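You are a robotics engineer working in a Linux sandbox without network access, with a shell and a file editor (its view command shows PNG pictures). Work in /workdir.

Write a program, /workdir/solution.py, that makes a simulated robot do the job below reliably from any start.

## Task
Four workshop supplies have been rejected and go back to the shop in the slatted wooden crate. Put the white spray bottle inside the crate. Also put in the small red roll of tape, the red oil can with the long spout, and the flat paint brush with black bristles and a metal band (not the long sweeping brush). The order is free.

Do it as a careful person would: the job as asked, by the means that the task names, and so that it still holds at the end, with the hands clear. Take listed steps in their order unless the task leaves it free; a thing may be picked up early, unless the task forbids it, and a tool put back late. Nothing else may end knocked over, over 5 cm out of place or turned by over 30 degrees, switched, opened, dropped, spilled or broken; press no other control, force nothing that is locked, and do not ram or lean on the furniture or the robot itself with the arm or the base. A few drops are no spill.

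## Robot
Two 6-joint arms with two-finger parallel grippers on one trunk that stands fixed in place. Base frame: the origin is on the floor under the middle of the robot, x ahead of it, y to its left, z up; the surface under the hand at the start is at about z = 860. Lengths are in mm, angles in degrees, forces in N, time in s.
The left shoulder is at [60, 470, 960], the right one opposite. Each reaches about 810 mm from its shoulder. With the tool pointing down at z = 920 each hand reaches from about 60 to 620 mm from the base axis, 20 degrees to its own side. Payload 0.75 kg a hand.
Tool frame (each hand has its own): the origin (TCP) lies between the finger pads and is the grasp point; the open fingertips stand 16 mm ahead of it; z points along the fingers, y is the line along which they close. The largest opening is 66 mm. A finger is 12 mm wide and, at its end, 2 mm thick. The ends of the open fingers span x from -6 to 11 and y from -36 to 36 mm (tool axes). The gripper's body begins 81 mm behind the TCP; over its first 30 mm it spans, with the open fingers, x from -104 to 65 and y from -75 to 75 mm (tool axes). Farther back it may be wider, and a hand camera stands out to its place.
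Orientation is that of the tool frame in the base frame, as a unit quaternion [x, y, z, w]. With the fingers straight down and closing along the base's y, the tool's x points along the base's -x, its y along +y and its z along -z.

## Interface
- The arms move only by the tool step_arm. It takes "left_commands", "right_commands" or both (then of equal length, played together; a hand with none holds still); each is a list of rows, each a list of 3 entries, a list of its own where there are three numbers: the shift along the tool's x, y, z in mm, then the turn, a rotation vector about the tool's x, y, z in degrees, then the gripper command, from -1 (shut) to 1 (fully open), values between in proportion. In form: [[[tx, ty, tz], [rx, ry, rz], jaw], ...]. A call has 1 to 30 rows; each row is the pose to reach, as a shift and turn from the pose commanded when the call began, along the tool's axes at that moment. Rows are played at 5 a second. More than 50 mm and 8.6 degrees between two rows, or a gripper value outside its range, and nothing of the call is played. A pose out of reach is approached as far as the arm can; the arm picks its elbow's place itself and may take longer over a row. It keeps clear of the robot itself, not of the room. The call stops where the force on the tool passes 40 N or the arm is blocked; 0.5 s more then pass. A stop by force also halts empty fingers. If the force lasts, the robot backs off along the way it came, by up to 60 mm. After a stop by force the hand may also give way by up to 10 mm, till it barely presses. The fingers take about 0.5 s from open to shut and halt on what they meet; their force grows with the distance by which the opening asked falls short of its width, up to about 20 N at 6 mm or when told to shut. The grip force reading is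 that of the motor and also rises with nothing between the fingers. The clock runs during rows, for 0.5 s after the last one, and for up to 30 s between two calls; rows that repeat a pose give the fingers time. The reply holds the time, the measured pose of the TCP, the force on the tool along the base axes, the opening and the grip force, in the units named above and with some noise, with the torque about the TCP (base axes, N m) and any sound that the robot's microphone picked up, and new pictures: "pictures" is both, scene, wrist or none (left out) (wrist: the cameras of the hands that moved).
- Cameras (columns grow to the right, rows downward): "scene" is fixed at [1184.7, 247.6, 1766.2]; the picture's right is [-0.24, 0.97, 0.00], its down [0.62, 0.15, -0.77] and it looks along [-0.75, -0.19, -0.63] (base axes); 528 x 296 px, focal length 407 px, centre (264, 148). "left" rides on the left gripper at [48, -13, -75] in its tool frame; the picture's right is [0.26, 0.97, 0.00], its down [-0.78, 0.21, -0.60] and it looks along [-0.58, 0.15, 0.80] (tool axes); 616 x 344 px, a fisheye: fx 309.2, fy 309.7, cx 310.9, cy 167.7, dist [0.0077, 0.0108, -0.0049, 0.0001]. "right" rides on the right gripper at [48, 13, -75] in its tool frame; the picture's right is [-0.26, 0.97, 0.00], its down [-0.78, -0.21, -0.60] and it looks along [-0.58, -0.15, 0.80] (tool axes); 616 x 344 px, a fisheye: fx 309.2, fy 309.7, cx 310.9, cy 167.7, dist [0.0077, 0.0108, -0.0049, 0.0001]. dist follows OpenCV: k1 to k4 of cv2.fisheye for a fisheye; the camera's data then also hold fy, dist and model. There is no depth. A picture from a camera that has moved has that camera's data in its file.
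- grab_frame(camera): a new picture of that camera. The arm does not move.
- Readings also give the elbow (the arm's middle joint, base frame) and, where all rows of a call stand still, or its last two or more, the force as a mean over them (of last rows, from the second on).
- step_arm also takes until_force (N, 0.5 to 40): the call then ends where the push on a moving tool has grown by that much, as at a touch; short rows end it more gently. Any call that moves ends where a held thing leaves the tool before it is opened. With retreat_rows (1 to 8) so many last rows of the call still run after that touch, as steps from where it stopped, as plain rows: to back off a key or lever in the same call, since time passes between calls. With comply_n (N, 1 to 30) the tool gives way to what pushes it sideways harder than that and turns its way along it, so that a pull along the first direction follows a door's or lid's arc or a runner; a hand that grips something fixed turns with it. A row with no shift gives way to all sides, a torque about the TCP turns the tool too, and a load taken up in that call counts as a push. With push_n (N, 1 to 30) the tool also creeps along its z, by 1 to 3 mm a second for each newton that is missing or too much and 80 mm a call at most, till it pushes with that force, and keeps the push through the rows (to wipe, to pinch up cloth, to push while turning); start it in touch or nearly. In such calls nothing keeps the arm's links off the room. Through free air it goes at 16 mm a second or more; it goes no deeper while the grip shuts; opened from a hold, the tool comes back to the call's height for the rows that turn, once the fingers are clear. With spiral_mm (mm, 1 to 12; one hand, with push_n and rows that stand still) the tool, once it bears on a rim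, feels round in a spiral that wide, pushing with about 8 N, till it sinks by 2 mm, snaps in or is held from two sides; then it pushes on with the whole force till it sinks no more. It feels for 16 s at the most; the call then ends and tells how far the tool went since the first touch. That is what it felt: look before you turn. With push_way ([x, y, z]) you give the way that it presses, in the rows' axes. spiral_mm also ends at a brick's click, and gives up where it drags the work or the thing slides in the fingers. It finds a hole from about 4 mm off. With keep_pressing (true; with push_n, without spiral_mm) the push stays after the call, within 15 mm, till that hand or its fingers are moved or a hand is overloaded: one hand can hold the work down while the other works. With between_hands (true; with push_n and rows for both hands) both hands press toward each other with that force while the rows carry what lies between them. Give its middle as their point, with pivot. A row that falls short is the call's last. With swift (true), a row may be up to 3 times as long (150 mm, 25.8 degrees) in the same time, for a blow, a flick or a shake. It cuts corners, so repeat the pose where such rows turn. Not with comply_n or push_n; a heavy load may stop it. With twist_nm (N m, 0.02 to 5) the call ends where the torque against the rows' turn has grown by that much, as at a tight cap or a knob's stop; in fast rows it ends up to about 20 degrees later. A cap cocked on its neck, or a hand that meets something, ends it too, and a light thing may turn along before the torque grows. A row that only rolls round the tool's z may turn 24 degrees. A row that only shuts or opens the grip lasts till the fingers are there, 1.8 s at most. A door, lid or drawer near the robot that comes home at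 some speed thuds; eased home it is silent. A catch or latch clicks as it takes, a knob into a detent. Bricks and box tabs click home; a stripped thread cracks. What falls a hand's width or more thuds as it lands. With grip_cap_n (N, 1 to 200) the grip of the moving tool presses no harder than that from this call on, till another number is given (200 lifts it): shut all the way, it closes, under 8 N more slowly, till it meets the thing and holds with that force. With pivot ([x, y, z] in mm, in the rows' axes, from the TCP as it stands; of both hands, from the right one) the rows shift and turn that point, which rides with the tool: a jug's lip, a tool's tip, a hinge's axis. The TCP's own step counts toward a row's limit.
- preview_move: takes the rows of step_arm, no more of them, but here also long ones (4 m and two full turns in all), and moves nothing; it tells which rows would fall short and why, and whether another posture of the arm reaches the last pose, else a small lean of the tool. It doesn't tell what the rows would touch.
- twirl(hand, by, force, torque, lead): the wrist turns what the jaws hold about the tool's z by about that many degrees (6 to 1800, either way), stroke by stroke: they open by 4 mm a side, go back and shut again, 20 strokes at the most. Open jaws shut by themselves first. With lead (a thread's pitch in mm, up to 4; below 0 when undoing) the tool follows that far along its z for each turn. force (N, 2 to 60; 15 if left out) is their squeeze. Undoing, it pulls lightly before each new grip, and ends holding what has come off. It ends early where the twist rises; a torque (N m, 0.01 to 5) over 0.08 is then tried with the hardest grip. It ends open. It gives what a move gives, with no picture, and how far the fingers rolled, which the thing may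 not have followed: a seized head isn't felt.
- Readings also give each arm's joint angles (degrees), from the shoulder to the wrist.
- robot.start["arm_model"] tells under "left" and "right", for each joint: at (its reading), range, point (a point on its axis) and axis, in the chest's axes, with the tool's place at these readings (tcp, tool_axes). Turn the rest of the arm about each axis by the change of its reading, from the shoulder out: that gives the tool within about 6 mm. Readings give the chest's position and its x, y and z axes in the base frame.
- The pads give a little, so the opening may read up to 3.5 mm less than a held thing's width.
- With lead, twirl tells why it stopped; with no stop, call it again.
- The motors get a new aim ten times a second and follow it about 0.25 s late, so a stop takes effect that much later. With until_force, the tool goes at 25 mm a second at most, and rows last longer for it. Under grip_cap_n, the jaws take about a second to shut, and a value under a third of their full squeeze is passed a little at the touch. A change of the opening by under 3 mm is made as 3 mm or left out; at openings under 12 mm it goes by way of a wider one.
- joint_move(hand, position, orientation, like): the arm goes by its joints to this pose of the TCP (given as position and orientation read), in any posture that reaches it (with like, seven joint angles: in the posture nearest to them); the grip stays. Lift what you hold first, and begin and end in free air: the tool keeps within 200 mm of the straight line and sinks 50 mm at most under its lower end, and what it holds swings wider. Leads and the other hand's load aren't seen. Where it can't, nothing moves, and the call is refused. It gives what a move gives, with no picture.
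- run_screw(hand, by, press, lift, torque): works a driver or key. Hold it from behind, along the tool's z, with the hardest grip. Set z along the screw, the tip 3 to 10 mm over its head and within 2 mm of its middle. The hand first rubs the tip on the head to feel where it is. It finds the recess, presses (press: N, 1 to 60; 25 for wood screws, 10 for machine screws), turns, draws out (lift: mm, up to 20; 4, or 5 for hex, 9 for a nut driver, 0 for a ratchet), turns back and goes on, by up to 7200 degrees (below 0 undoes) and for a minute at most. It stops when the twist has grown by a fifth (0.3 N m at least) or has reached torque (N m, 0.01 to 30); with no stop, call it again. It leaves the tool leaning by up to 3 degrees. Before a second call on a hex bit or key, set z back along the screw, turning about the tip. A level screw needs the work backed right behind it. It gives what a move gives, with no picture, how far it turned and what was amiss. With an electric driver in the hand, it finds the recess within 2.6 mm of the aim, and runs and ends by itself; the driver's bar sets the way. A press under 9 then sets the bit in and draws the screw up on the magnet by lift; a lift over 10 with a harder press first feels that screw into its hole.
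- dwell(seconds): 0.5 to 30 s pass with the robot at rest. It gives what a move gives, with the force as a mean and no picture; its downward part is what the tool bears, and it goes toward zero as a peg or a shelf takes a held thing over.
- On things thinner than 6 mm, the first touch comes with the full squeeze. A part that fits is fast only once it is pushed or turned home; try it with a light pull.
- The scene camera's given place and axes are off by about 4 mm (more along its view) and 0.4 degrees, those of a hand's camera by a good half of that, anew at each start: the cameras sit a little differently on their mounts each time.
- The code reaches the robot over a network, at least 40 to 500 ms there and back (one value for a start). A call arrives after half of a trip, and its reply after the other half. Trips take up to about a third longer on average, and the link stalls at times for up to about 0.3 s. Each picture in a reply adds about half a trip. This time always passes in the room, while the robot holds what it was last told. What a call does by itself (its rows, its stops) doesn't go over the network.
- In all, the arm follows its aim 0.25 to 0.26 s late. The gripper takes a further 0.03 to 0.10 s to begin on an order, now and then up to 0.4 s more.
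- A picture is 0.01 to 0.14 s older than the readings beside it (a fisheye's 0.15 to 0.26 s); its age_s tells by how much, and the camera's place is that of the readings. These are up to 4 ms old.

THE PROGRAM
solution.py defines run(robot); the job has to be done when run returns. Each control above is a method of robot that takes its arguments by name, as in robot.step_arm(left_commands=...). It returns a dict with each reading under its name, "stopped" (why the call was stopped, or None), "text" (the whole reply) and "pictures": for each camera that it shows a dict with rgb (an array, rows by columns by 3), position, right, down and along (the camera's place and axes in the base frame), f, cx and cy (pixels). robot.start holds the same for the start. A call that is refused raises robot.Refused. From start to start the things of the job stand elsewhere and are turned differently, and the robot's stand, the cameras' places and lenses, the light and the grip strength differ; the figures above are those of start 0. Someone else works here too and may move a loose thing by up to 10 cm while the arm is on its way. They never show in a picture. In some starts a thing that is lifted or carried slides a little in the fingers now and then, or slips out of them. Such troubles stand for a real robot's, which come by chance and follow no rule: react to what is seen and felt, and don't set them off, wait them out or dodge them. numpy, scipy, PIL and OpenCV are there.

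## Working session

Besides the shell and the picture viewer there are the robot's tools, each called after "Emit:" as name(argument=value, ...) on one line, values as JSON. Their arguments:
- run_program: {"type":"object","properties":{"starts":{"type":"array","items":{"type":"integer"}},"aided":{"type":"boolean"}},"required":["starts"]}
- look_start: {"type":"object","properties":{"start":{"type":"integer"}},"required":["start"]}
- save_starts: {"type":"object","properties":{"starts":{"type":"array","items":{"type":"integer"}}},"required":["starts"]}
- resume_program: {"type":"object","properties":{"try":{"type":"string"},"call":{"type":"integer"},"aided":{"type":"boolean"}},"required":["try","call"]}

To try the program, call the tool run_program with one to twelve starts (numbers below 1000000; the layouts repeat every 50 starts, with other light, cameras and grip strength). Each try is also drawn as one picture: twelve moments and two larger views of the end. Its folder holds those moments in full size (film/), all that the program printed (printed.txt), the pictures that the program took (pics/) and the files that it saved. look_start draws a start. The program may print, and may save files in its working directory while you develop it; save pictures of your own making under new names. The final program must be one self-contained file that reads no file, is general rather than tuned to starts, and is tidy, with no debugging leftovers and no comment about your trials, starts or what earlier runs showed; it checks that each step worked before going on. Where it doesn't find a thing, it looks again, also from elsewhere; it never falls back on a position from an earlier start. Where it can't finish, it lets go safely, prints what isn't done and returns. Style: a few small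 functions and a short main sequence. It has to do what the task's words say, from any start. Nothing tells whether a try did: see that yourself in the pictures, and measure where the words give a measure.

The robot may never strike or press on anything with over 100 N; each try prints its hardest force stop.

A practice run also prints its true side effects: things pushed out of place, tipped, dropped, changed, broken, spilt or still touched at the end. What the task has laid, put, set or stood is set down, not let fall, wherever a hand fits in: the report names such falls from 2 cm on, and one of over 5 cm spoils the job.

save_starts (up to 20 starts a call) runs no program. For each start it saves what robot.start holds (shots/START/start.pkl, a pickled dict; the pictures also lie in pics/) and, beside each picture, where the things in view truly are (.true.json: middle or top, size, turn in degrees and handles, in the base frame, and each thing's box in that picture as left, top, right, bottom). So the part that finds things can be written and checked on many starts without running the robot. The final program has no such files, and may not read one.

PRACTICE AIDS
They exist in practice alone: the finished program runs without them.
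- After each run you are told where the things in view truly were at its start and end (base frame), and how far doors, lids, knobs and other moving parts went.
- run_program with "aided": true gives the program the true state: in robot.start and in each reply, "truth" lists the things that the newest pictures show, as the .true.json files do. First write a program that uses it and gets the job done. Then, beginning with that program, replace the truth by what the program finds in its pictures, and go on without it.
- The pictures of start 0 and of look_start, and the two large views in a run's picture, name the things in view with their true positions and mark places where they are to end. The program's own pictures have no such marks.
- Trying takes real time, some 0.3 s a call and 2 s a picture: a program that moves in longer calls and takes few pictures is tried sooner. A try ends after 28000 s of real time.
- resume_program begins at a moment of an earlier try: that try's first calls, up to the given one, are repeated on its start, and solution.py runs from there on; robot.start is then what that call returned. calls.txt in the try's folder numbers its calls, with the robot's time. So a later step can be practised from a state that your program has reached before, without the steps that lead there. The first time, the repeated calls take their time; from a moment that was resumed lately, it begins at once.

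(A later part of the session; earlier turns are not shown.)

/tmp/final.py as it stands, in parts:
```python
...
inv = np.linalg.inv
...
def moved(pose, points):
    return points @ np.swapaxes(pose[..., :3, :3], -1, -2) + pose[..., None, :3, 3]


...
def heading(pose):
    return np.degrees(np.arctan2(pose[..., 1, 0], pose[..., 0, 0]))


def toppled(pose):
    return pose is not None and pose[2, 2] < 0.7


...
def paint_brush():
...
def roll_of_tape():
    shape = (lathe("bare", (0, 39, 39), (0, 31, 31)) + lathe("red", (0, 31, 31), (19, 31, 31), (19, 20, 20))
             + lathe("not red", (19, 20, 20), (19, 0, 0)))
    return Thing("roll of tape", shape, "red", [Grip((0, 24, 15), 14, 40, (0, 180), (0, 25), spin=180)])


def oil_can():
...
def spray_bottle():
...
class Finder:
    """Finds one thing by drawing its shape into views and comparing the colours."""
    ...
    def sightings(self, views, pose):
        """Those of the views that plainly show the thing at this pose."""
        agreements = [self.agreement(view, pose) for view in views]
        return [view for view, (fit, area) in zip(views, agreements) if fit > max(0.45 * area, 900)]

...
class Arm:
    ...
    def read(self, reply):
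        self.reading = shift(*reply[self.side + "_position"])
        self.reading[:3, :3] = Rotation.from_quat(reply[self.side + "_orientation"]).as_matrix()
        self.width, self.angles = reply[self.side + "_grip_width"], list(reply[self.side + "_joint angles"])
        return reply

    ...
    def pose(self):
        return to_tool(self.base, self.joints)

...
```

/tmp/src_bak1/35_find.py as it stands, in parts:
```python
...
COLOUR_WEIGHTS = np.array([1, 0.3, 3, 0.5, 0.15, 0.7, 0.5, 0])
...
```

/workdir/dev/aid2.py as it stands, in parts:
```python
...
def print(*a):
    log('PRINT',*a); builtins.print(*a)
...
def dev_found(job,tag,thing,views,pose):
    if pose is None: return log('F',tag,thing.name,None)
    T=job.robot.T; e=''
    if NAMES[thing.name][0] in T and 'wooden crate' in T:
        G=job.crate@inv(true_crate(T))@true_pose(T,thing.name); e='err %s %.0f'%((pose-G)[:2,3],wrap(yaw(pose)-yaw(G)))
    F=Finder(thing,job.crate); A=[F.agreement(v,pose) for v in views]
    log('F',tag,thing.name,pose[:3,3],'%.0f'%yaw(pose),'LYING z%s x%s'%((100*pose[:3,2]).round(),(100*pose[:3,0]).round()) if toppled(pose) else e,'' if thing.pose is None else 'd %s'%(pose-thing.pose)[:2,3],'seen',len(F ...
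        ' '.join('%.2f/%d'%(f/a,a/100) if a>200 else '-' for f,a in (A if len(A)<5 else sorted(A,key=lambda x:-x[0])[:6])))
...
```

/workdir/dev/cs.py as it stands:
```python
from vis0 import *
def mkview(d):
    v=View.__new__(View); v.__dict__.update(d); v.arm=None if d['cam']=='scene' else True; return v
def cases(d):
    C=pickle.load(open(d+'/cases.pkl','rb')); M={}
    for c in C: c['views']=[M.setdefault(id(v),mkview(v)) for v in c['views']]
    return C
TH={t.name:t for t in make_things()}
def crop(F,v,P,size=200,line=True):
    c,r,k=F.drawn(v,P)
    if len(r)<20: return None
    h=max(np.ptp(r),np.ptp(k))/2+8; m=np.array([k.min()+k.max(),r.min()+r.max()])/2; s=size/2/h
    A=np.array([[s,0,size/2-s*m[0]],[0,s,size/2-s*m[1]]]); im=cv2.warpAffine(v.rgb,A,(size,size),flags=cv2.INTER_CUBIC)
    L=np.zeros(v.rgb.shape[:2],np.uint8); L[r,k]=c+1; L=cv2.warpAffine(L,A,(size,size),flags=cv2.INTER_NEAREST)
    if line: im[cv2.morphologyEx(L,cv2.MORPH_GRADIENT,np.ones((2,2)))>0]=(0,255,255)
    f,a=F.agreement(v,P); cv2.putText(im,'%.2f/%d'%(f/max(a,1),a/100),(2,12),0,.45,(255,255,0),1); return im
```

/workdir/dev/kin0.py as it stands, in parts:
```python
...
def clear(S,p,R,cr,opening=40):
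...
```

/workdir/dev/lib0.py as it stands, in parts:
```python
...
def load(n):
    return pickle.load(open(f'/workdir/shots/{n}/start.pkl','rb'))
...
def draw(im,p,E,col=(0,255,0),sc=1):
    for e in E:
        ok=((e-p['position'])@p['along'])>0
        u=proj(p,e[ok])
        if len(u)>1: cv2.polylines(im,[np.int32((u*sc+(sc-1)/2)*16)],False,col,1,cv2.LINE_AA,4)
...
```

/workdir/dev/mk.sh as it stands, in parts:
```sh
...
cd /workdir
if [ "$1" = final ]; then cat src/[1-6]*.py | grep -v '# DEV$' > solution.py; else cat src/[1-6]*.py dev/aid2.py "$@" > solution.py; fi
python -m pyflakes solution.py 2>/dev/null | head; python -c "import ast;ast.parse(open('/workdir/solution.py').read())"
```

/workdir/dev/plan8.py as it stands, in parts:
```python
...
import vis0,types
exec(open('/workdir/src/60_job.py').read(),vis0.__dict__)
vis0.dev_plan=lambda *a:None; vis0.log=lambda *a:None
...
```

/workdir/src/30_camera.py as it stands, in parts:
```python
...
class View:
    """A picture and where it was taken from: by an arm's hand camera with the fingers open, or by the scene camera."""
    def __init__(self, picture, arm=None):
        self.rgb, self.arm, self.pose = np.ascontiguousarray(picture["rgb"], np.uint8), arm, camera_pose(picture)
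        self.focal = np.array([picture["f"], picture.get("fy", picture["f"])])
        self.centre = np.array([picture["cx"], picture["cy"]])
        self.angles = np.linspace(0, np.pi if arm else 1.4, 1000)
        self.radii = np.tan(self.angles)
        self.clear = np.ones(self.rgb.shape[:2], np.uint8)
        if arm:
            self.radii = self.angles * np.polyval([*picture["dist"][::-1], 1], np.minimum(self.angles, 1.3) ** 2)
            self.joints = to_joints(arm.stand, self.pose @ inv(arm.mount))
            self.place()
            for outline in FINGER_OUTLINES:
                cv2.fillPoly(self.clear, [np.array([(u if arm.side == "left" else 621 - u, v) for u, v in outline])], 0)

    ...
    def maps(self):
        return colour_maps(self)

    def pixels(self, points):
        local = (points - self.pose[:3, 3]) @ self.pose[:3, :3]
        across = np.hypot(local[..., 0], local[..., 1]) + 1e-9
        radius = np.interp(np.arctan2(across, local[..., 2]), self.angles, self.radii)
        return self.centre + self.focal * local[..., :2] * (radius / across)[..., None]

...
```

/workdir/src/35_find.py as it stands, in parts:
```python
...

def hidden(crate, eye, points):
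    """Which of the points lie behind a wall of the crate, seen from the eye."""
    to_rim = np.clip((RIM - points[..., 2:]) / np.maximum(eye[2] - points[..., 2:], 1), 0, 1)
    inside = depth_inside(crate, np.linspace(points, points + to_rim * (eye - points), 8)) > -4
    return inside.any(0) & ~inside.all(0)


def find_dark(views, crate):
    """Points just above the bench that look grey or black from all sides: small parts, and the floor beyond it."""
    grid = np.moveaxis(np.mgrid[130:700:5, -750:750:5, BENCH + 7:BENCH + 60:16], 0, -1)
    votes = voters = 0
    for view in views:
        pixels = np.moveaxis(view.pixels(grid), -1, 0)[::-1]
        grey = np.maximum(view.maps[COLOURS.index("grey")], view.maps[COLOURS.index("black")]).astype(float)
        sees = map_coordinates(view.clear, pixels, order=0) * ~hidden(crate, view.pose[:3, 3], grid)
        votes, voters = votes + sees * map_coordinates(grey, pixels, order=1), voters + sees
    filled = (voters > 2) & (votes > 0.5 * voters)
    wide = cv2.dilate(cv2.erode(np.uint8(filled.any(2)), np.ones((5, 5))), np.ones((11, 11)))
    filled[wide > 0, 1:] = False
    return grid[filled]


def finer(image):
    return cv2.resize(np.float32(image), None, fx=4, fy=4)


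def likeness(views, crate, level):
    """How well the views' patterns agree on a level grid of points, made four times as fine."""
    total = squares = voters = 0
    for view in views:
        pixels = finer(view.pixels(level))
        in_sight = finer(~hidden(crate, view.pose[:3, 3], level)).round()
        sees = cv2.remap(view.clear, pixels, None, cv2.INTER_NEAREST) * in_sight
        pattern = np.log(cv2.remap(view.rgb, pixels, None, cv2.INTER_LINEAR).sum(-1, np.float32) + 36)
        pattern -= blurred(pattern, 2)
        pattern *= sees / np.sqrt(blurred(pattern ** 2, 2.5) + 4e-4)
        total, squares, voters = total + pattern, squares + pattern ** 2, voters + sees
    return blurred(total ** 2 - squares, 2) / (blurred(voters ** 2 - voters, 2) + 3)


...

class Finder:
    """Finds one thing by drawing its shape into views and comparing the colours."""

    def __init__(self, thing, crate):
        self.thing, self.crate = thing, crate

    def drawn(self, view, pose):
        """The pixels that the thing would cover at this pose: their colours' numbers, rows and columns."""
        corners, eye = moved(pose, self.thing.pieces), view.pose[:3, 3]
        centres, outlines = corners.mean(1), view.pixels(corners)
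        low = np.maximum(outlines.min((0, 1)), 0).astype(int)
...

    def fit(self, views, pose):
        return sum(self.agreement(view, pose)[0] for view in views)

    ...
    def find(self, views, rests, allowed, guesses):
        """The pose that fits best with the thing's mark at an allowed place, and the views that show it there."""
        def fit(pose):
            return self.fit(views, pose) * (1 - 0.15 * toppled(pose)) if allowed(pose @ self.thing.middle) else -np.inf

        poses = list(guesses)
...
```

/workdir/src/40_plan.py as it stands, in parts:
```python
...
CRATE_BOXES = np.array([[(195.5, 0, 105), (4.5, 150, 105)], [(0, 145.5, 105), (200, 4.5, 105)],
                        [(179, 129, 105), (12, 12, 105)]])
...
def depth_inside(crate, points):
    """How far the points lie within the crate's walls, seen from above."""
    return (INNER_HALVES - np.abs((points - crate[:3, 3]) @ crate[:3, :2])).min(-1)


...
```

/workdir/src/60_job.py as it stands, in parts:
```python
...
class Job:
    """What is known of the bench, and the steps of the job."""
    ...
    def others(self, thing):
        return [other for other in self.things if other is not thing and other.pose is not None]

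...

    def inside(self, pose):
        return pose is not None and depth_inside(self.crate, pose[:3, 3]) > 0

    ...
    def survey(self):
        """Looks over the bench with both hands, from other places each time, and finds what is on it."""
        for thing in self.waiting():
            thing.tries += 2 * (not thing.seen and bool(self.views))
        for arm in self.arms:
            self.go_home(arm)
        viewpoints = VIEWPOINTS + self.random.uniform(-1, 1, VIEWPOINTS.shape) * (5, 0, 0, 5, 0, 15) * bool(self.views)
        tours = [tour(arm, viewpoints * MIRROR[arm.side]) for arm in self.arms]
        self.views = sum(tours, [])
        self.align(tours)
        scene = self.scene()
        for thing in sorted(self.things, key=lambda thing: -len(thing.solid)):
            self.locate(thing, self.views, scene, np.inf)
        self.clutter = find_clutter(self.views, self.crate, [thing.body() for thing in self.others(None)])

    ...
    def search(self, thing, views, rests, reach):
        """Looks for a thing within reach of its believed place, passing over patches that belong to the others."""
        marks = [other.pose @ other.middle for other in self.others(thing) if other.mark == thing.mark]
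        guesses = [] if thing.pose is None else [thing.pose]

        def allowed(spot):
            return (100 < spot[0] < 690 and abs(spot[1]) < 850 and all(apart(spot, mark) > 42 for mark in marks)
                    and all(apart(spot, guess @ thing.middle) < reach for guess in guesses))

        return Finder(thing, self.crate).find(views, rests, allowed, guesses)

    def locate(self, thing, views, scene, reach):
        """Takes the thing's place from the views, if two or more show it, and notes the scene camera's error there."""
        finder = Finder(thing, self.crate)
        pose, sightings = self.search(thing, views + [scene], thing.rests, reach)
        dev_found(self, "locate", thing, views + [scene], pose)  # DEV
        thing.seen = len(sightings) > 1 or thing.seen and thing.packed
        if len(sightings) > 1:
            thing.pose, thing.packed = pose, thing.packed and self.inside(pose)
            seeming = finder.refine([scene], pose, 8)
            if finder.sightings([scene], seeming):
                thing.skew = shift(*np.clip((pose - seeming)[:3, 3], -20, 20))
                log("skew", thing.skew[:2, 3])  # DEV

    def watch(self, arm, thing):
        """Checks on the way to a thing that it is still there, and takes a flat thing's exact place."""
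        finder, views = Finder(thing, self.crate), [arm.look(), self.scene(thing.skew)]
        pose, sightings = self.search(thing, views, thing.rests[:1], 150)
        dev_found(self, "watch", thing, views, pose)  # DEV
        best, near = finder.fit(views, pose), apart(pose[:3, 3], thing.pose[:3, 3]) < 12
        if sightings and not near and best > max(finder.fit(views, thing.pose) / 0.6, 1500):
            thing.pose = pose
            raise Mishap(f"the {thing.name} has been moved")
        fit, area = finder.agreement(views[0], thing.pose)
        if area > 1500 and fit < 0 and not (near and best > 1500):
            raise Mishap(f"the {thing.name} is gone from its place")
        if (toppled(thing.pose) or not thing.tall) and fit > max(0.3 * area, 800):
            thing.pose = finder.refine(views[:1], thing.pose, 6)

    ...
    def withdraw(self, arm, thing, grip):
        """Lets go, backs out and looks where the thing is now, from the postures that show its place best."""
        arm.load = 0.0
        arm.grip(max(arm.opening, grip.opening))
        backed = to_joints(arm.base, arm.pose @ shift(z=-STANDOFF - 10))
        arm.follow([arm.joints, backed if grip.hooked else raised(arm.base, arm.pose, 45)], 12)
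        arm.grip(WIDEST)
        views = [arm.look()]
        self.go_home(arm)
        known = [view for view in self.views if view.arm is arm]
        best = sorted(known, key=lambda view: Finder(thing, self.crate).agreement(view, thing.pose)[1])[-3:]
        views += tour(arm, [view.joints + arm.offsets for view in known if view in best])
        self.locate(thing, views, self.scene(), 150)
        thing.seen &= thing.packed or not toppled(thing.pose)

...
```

View /workdir/runs/023_start109/film.png

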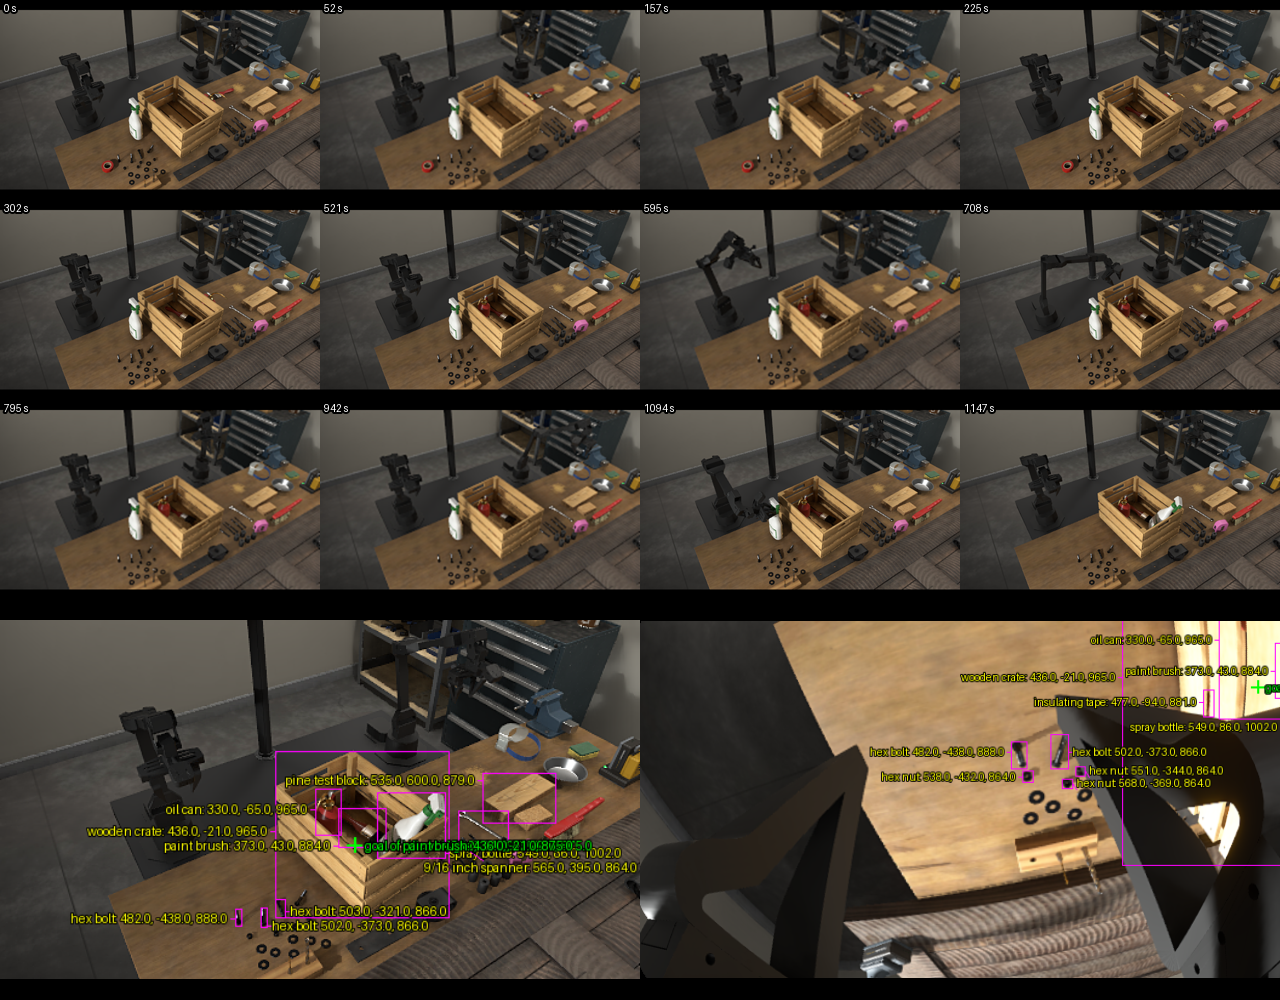

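```bash
cd /workdir && cat dev/reg.py; ls runs/*/cases.pkl | wc -l; export OMP_NUM_THREADS=1; (timeout 570 python dev/replay.py runs/023_start109 > /tmp/r1.txt 2>&1) & (timeout 570 python dev/replay.py runs/023_start101 runs/023_start105 > /tmp/r2.txt 2>&1); wait; cat /tmp/r1.txt /tmp/r2.txt
```

```text
from cs import *
for d in sys.argv[1:]:
  out=[]
  for c in cases(d):
    if c['name'] not in c['true']: continue
    t=TH[c['name']]; F=Finder(t,c['crate']); t0=time.time(); ly=c['tilt'].get(c['name'],0)>60
    marks=[P@TH[n].middle for n,P in c['true'].items() if n!=t.name and TH[n].mark==t.mark]
    g=[] if c['believed'] is None else [c['believed']]; reach=np.inf if len(c['views'])>10 else 150
    al=lambda s:100<s[0]<690 and abs(s[1])<850 and all(apart(s,m)>42 for m in marks) and all(apart(s,q@t.middle)<reach for q in g)
    P,S=F.find(c['views'],t.rests if c['tag']=='locate' else t.rests[:1],al,g); G=c['true'][t.name]
    if P is None: out.append('%s%d None'%(t.name[-3:],len(c['views']))); continue
    if ly or toppled(P):
        e=(P@(0,0,135 if 'tle' in t.name else 93,1)-G[:,3])[:2]
        out.append('%s%d %s/%s(%d,%d)%d/%d'%(t.name[-3:],len(c['views']),'L' if ly else 'U','L' if toppled(P) else 'U',*e,(yaw(P)-yaw(G)+180)%360-180,len(S)))
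    else:
        e=np.hypot(*(P-G)[:2,3]); a=(yaw(P)-yaw(G)+180)%360-180 if not t.round else 0
        out.append('%s%d %d,%d/%d%s'%(t.name[-3:],len(c['views']),e,a,len(S),' !!' if e>9 or abs(a)>9 or not S else ''))
  print(d[-11:],' | '.join(out),flush=True)
16
/workdir/runs/023_start109 35
/workdir/runs/023_start101 23
/workdir/runs/023_start105 20
```

```bash
cd /workdir && cat dev/cs.py; export OMP_NUM_THREADS=1; (timeout 570 python dev/replay.py runs/023_start106 runs/023_start107 > /tmp/r1.txt 2>&1) & (timeout 570 python dev/replay.py runs/021_start32 runs/023_start110 > /tmp/r2.txt 2>&1); wait; cat /tmp/r1.txt /tmp/r2.txt; ls runs/*/cases.pkl
```

```text
from vis0 import *
def mkview(d):
    v=View.__new__(View); v.__dict__.update(d); v.arm=None if d['cam']=='scene' else True; return v
def cases(d):
    C=pickle.load(open(d+'/cases.pkl','rb')); M={}
    for c in C: c['views']=[M.setdefault(id(v),mkview(v)) for v in c['views']]
    return C
TH={t.name:t for t in make_things()}
def crop(F,v,P,size=200,line=True):
    c,r,k=F.drawn(v,P)
    if len(r)<20: return None
    h=max(np.ptp(r),np.ptp(k))/2+8; m=np.array([k.min()+k.max(),r.min()+r.max()])/2; s=size/2/h
    A=np.array([[s,0,size/2-s*m[0]],[0,s,size/2-s*m[1]]]); im=cv2.warpAffine(v.rgb,A,(size,size),flags=cv2.INTER_CUBIC)
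    L=np.zeros(v.rgb.shape[:2],np.uint8); L[r,k]=c+1; L=cv2.warpAffine(L,A,(size,size),flags=cv2.INTER_NEAREST)
    if line: im[cv2.morphologyEx(L,cv2.MORPH_GRADIENT,np.ones((2,2)))>0]=(0,255,255)
    f,a=F.agreement(v,P); cv2.putText(im,'%.2f/%d'%(f/max(a,1),a/100),(2,12),0,.45,(255,255,0),1); return im
/workdir/runs/023_start106 23
/workdir/runs/023_start107 20
/workdir/runs/021_start32 29
/workdir/runs/023_start110 19
runs/010_start11/cases.pkl
runs/010_start25/cases.pkl
runs/013_start0/cases.pkl
runs/013_start12/cases.pkl
runs/013_start22/cases.pkl
runs/013_start26/cases.pkl
runs/013_start34/cases.pkl
runs/013_start5/cases.pkl
runs/014_start1/cases.pkl
runs/014_start2/cases.pkl
runs/014_start3/cases.pkl
runs/014_start6/cases.pkl
runs/015_start10/cases.pkl
runs/015_start7/cases.pkl
runs/015_start8/cases.pkl
runs/015_start9/cases.pkl
runs/021_start32/cases.pkl
runs/023_start101/cases.pkl
runs/023_start105/cases.pkl
runs/023_start106/cases.pkl
runs/023_start107/cases.pkl
runs/023_start109/cases.pkl
runs/023_start110/cases.pkl
```

```bash
cd /workdir && cat dev/vis0.py | head -20; sed -i 's/for t in make_things()/for t in (paint_brush(),roll_of_tape(),oil_can(),spray_bottle())/' dev/cs.py; cat > dev/u1.py <<'E'
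from cs import *
rows=[]
for d in sys.argv[1:]:
  for c in cases(d):
    if c['tag']!='locate' or len(c['views'])>10 or c['believed'] is None or c['found'] is None: continue
    t=TH[c['name']]; F=Finder(t,c['crate'])
    if len(F.sightings(c['views'],c['found']))<3 and c['believed'][2,3]>865 and np.hypot(*(c['found']-c['true'][t.name])[:2,3])<30:
        ims=[crop(F,v,c['true'][t.name],150) for v in c['views']]; rows.append(np.hstack([np.zeros((150,150,3),np.uint8) if i is None else i for i in ims]))
rows+=[rows[0]*0]*(len(rows)%2); h=len(rows)//2
cv2.imwrite('/workdir/view/a.png',np.hstack([np.vstack(rows[:h]),np.vstack(rows[h:])])[...,::-1])
E
cd dev && OMP_NUM_THREADS=1 python u1.py ../runs/023_start10[15679] ../runs/021_start32 ../runs/023_start110
```

```text
import sys,time,glob,re; sys.path.insert(0,'/workdir/dev')
import lib0; from lib0 import load,sheet
for f in sorted(glob.glob('/workdir/src/[1-5]*.py')): exec(compile(open(f).read(),f,'exec'))
exec(open('/workdir/dev/aid.py').read())
Arm.anchor=lambda s: None
class Run:
    """views of an aided run, tagged by the log"""
    def __init__(s,d):
        s.n=int(d.split('start')[-1]); s.start=load(s.n); s.L=pickle.load(open(d+'/log.pkl','rb')); s.d=d
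        s.arms={k:Arm(s,k) for k in SHOULDERS}; s.V=[]; T=dict(lib0.truth(s.n)); s.T0=None
        lines=open(d+'/log.txt').read().split('\n'); cur=None; name=None
        for l in lines:
            m=re.match(r'   #(\d+) grab_frame',l)
            if l.startswith('P '): name=[k for k in NAMES if k in l][0]
            if m:
                _,kw,r=s.L[int(m[1])-1]; cam=kw['camera']; T=dict(T); T.update({t['name']:t for t in r.get('truth',[])})
                cur=View(r['pictures'][cam],s.arms.get(cam)); cur.T=T; cur.cam=cam; cur.name=name; cur.all=r.get('truth',[])
            elif cur and l.startswith('M '): cur.tag=l.split()[1]; s.V.append(cur); cur=None
    def tour(s,side):
        V=[v for v in s.V if v.tag=='tour' and v.cam==side]
```

View /workdir/view/a.png

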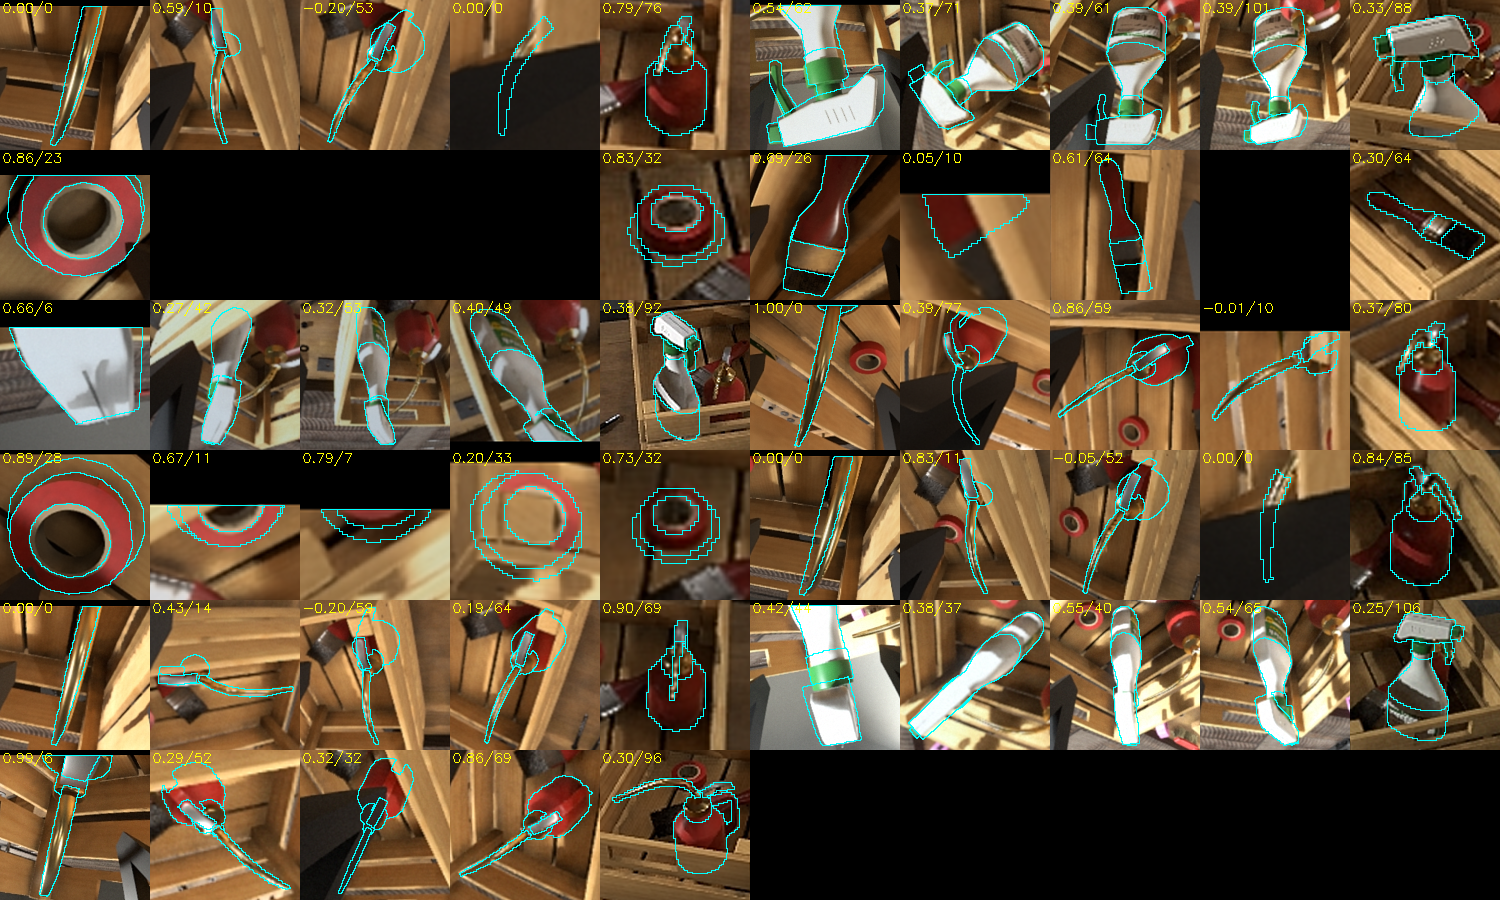

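```bash
cd /workdir && cp -r src /tmp/src_023 && cat > dev/reg2.py <<'E'
"""reg2.py SRC OUT RUNS: finder regression with the others at their believed (last found) poses"""
import sys,glob,pickle,time,types,os
src,out=sys.argv[1:3]
for f in sorted(glob.glob(src+'/[1-6]*.py')): exec(compile(''.join(l for l in open(f) if not l.endswith('# DEV\n')),f,'exec'))
def mkview(d):
    v=View.__new__(View); v.__dict__.update(d); v.depths=None; v.arm=None if d['cam']=='scene' else True; return v
R={}
for d in sys.argv[3:]:
    C=pickle.load(open(d+'/cases.pkl','rb')); M={}
    job=Job.__new__(Job); job.things=[paint_brush(),roll_of_tape(),oil_can(),spray_bottle()]; TH={t.name:t for t in job.things}
    for i,c in enumerate(C):
        views=[M.setdefault(id(v),mkview(v)) for v in c['views']]; t=TH[c['name']]; job.crate=c['crate']
        for n,o in TH.items():
            if o.pose is not None and n in c['true'] and c['tilt'].get(n,0)<20: o.pose=c['true'][n]
        t.pose=c['believed']; t0=time.process_time()
        P,S=job.search(t,views,t.rests if c['tag']=='locate' else t.rests[:1],np.inf if len(views)>10 else 150)
        if P is not None and len(S)>1: t.pose=P
        if c['name'] not in c['true']: continue
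        G=c['true'][t.name]; ly=c['tilt'].get(t.name,0)>60
        if P is None: e=a=999
        elif ly or toppled(P): e=np.hypot(*(P@(0,0,135 if 'tle' in t.name else 93,1)-G[:,3])[:2]) if ly==toppled(P) else 888; a=0
        else: e=np.hypot(*(P-G)[:2,3]); a=(heading(P)-heading(G)+180)%360-180 if not t.round else 0
        R[os.path.basename(d),i]=(t.name,len(views),bool(G[2,3]>866),ly,e,a,len(S),time.process_time()-t0)
    pickle.dump(R,open(out,'wb'))
E
python - <<'E'
def edit(p,*pairs):
    s=open(p).read()
    for a,b in pairs:
        assert s.count(a)==1,(p,a,s.count(a))
        s=s.replace(a,b)
    open(p,'w').write(s)
s=open('src/35_find.py').read()
old_hidden=s[s.index('def hidden('):s.index('def find_dark')]
old_finder=s[s.index('    def __init__(self, thing, crate):'):s.index('    def fit(self, views, pose):')]
edit('src/35_find.py',
(old_hidden,'''def sight_depths(view, crate):
    """How far each pixel's ray goes before the fingers or the crate's walls block it."""
    eye, depths = inv(crate) @ view.pose, 1e4 * view.clear
    rays = view.rays(np.mgrid[:depths.shape[1], :depths.shape[0]].T) @ eye[:3, :3].T
    for middle, half in CRATE_BOXES:
        for corner in {(x * middle[0], y * middle[1], middle[2]) for x in (1, -1) for y in (1, -1)}:
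            to_middle, to_faces = (corner - eye[:3, 3]) / rays, np.abs(half / rays)
            enter, leave = (to_middle - to_faces).max(-1), (to_middle + to_faces).min(-1)
            depths = np.where((enter > 0) & (enter < leave), np.minimum(depths, enter), depths)
    return np.float32(depths)


def ranges(view, points):
    return np.linalg.norm(points - view.pose[:3, 3], axis=-1)


'''),
('''        sees = map_coordinates(view.clear, pixels, order=0) * ~hidden(crate, view.pose[:3, 3], grid)
''','''        sees = map_coordinates(view.sight(crate), pixels, order=0) > ranges(view, grid)
'''),
('''        in_sight = finer(~hidden(crate, view.pose[:3, 3], level)).round()
        sees = cv2.remap(view.clear, pixels, None, cv2.INTER_NEAREST) * in_sight
''','''        sees = np.float32(cv2.remap(view.sight(crate), pixels, None, cv2.INTER_NEAREST) > finer(ranges(view, level)))
'''),
('''class Finder:
    """Finds one thing by drawing its shape into views and comparing the colours."""
''','''def draw(view, thing, pose):
    """The pixels that a thing covers at this pose: their rows and columns, colours' numbers and least distances."""
    corners = moved(pose, thing.pieces)
    outlines = view.pixels(corners)
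    low = np.maximum(outlines.min((0, 1)), 0).astype(int)
    size = np.minimum(outlines.max((0, 1)) + 2, view.clear.shape[::-1]).astype(int) - low
    canvas = np.zeros(np.maximum(size[::-1], 0), np.uint8)
    if canvas.size:
        outlines = np.int32((outlines - low) * 8)
        for piece in np.argsort(-ranges(view, corners.mean(1)).round(), kind="stable"):
            cv2.fillConvexPoly(canvas, cv2.convexHull(outlines[piece]), int(piece) + 1, shift=3)
    rows, columns = np.nonzero(canvas)
    pieces = canvas[rows, columns] - 1
    return rows + low[1], columns + low[0], thing.colours[pieces], ranges(view, corners).min(1)[pieces]


class Finder:
    """Finds one thing by drawing its shape into views and comparing the colours where nothing else hides it."""
'''),
(old_finder,'''    def __init__(self, thing, crate, others):
        self.thing, self.crate, self.others, self.sights = thing, crate, others, {}

    def sight(self, view):
        """How far each pixel's ray goes before something other than the thing blocks it."""
        if view not in self.sights:
            depths = self.sights[view] = view.sight(self.crate).copy()
            for other in self.others:
                rows, columns, _, distances = draw(view, other, other.pose)
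                depths[rows, columns] = np.minimum(depths[rows, columns], distances)
        return self.sights[view]

    def agreement(self, view, pose):
        """In square mm, the thing's area that agrees with the view less that which doesn't, and its area in sight."""
        rows, columns, colours, distances = draw(view, self.thing, pose)
        scale = np.sum((pose @ self.thing.middle - view.pose[:, 3]) ** 2) / view.focal.prod()
        weights = scale * COLOUR_WEIGHTS[colours] * (distances < self.sight(view)[rows, columns])
        return max(weights @ view.maps[colours, rows, columns], -0.2 * weights.sum()), weights.sum()

    def credit(self, pose):
        """How far a pose is believed at equal fit: less if toppled, and much less if it passes through the crate."""
        depths = depth_inside(self.crate, moved(pose, self.thing.points))
        return (1 - 0.15 * toppled(pose)) * (0.3 if depths.min() < -25 and depths.max() > 15 else 1)

'''),
('''            return self.fit(views, pose) * (1 - 0.15 * toppled(pose)) if allowed(pose @ self.thing.middle) else -np.inf
''','''            return self.fit(views, pose) * self.credit(pose) if allowed(pose @ self.thing.middle) else -np.inf
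'''))
edit('src/30_camera.py',
('''        self.clear = np.ones(self.rgb.shape[:2], np.uint8)
''','''        self.clear, self.depths = np.ones(self.rgb.shape[:2], np.uint8), None
'''),
('''    def pixels(self, points):
''','''    def sight(self, crate):
        if self.depths is None:
            self.depths = cv2.erode(sight_depths(self, crate), np.ones((3, 3)))
        return self.depths

    def pixels(self, points):
'''))
edit('src/60_job.py',
('''    def inside(self, pose):
''','''    def finder(self, thing):
        return Finder(thing, self.crate, self.others(thing))

    def inside(self, pose):
'''),
('return Finder(thing, self.crate).find(','return self.finder(thing).find('),
('''        finder = Finder(thing, self.crate)
''','''        finder = self.finder(thing)
'''),
('finder, views = Finder(thing, self.crate), ','finder, views = self.finder(thing), '),
('lambda view: Finder(thing, self.crate).agreement','lambda view: self.finder(thing).agreement'),
('self.locate(thing, self.views, scene, np.inf)','self.locate(thing, self.views, scene, 60 if thing.packed and thing.seen else np.inf)'))
edit('dev/aid2.py',('F=Finder(thing,job.crate)','F=job.finder(thing)'))
E
export OMP_NUM_THREADS=1; R=$(ls -d runs/*/cases.pkl | grep -v '010_\|013_' | xargs -n1 dirname); (python dev/reg2.py /tmp/src_023 /tmp/old.pkl $R > /tmp/r1.txt 2>&1) & (python dev/reg2.py src /tmp/new.pkl $R > /tmp/r2.txt 2>&1); wait; cat /tmp/r1.txt /tmp/r2.txt
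```

```text
Still running in the background as job /tmp/bash_jobs.1000/01f0a3196805 (pid 9660).
```

```bash
cd /workdir && cat > dev/cmp2.py <<'E'
import pickle,sys,numpy as np
A,B=[pickle.load(open(f,'rb')) for f in sys.argv[1:3]]
K=[k for k in A if k in B]; print(len(A),len(B),'time %.0f %.0f'%(sum(A[k][7] for k in K),sum(B[k][7] for k in K)))
for name in ('paint brush','roll of tape','oil can','spray bottle'):
  for lo,hi in ((0,2),(3,10),(11,99)):
    for ins in (False,True):
        S=[k for k in K if A[k][0]==name and lo<=A[k][1]<=hi and A[k][2]==ins and not A[k][3]]
        if S: print('%-12s views<=%2d in=%d n=%2d'%(name,hi,ins,len(S)),*['| err %.1f yaw %.1f seen %.1f <2:%d'%(np.median([X[k][4] for k in S]),np.median([abs(X[k][5]) for k in S]),np.mean([X[k][6] for k in S]),sum(X[k][6]<2 for k in S)) for X in (A,B)])
bad=lambda r:(r[4]>12 or abs(r[5])>12) and r[6]>(r[1]>2)
for k in K:
    if bad(A[k]) or bad(B[k]): print(k,A[k][:4],*['| %.0f %.0f /%d'%X[k][4:7] for X in (A,B)])
E
python dev/cmp2.py /tmp/old.pkl /tmp/new.pkl
```

```text
317 231 time 765 996
paint brush  views<= 2 in=0 n= 2 | err 3.1 yaw 0.1 seen 2.0 <2:0 | err 2.7 yaw 0.3 seen 2.0 <2:0
paint brush  views<=10 in=1 n= 1 | err 1.4 yaw 1.1 seen 4.0 <2:0 | err 1.0 yaw 0.3 seen 5.0 <2:0
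paint brush  views<=99 in=0 n=22 | err 3.9 yaw 0.3 seen 9.7 <2:0 | err 3.9 yaw 0.3 seen 10.1 <2:0
paint brush  views<=99 in=1 n= 1 | err 7.5 yaw 6.9 seen 7.0 <2:0 | err 3.0 yaw 0.2 seen 9.0 <2:0
roll of tape views<= 2 in=0 n= 2 | err 1.1 yaw 0.0 seen 2.0 <2:0 | err 1.1 yaw 0.0 seen 2.0 <2:0
roll of tape views<=10 in=1 n= 1 | err 2.0 yaw 0.0 seen 4.0 <2:0 | err 1.7 yaw 0.0 seen 4.0 <2:0
roll of tape views<=99 in=0 n=22 | err 1.7 yaw 0.0 seen 7.2 <2:0 | err 1.7 yaw 0.0 seen 7.3 <2:0
roll of tape views<=99 in=1 n= 1 | err 2.5 yaw 0.0 seen 7.0 <2:0 | err 1.7 yaw 0.0 seen 8.0 <2:0
oil can      views<= 2 in=0 n=40 | err 5.4 yaw 1.3 seen 1.2 <2:29 | err 3.5 yaw 1.0 seen 1.4 <2:25
oil can      views<=10 in=0 n=13 | err 2.6 yaw 1.0 seen 4.1 <2:0 | err 2.5 yaw 1.0 seen 4.4 <2:0
oil can      views<=10 in=1 n= 8 | err 5.2 yaw 1.0 seen 3.1 <2:1 | err 3.9 yaw 0.6 seen 3.9 <2:0
oil can      views<=99 in=0 n= 9 | err 1.4 yaw 0.8 seen 8.9 <2:0 | err 1.4 yaw 0.4 seen 9.6 <2:0
oil can      views<=99 in=1 n= 8 | err 2.0 yaw 0.7 seen 6.8 <2:0 | err 1.4 yaw 0.4 seen 9.8 <2:0
spray bottle views<= 2 in=0 n=24 | err 3.0 yaw 2.6 seen 1.0 <2:21 | err 2.6 yaw 2.7 seen 1.0 <2:21
spray bottle views<=10 in=0 n= 3 | err 4.0 yaw 1.2 seen 4.3 <2:0 | err 3.8 yaw 1.0 seen 4.3 <2:0
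spray bottle views<=10 in=1 n= 4 | err 2.9 yaw 0.7 seen 2.8 <2:0 | err 2.3 yaw 1.4 seen 2.8 <2:0
spray bottle views<=99 in=0 n=13 | err 1.8 yaw 0.8 seen 8.8 <2:0 | err 1.8 yaw 0.8 seen 8.9 <2:0
('014_start1', 8) ('oil can', 5, False, False) | 24 -1 /4 | 24 -1 /4
('014_start1', 9) ('oil can', 2, False, False) | 23 -2 /1 | 23 -2 /1
('014_start1', 10) ('oil can', 2, False, False) | 26 -2 /2 | 26 -2 /2
('014_start1', 11) ('oil can', 5, False, False) | 24 -2 /5 | 24 -2 /5
('014_start1', 12) ('oil can', 2, False, False) | 26 -2 /1 | 26 -2 /1
('014_start1', 13) ('oil can', 2, False, False) | 27 -2 /2 | 27 -2 /2
('014_start1', 14) ('oil can', 5, True, False) | 18 -4 /2 | 17 -4 /3
('014_start1', 20) ('spray bottle', 5, True, False) | 14 -3 /3 | 14 -4 /3
('014_start2', 5) ('oil can', 2, False, False) | 17 -5 /1 | 17 -5 /1
('014_start2', 22) ('spray bottle', 23, False, True) | 13 0 /2 | 11 0 /2
('014_start2', 30) ('spray bottle', 23, False, True) | 13 0 /2 | 10 0 /0
('014_start3', 8) ('oil can', 2, False, False) | 15 -5 /1 | 15 -5 /1
('014_start6', 4) ('oil can', 2, False, False) | 13 6 /0 | 14 14 /1
('014_start6', 5) ('oil can', 2, False, False) | 14 -178 /1 | 11 0 /1
('015_start10', 24) ('spray bottle', 2, False, True) | 36 0 /1 | 33 0 /1
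('015_start10', 25) ('spray bottle', 2, False, True) | 31 0 /0 | 29 0 /1
('015_start10', 26) ('spray bottle', 5, False, True) | 26 0 /2 | 27 0 /2
('015_start10', 28) ('spray bottle', 5, False, True) | 8 0 /4 | 28 0 /2
('015_start8', 18) ('spray bottle', 5, False, True) | 26 0 /2 | 26 0 /2
('015_start8', 21) ('spray bottle', 5, False, True) | 25 0 /2 | 26 0 /2
('015_start8', 24) ('spray bottle', 5, False, True) | 28 0 /2 | 28 0 /2
('015_start9', 17) ('spray bottle', 2, False, True) | 888 0 /1 | 888 0 /1
('021_start32', 10) ('oil can', 2, False, False) | 78 -4 /1 | 1 -5 /2
('021_start32', 12) ('oil can', 2, False, False) | 112 0 /1 | 12 1 /1
('021_start32', 14) ('oil can', 2, False, False) | 100 153 /1 | 2 -6 /2
('021_start32', 16) ('oil can', 2, False, False) | 100 150 /1 | 3 -9 /2
('021_start32', 19) ('oil can', 2, False, False) | 18 2 /0 | 14 0 /1
```

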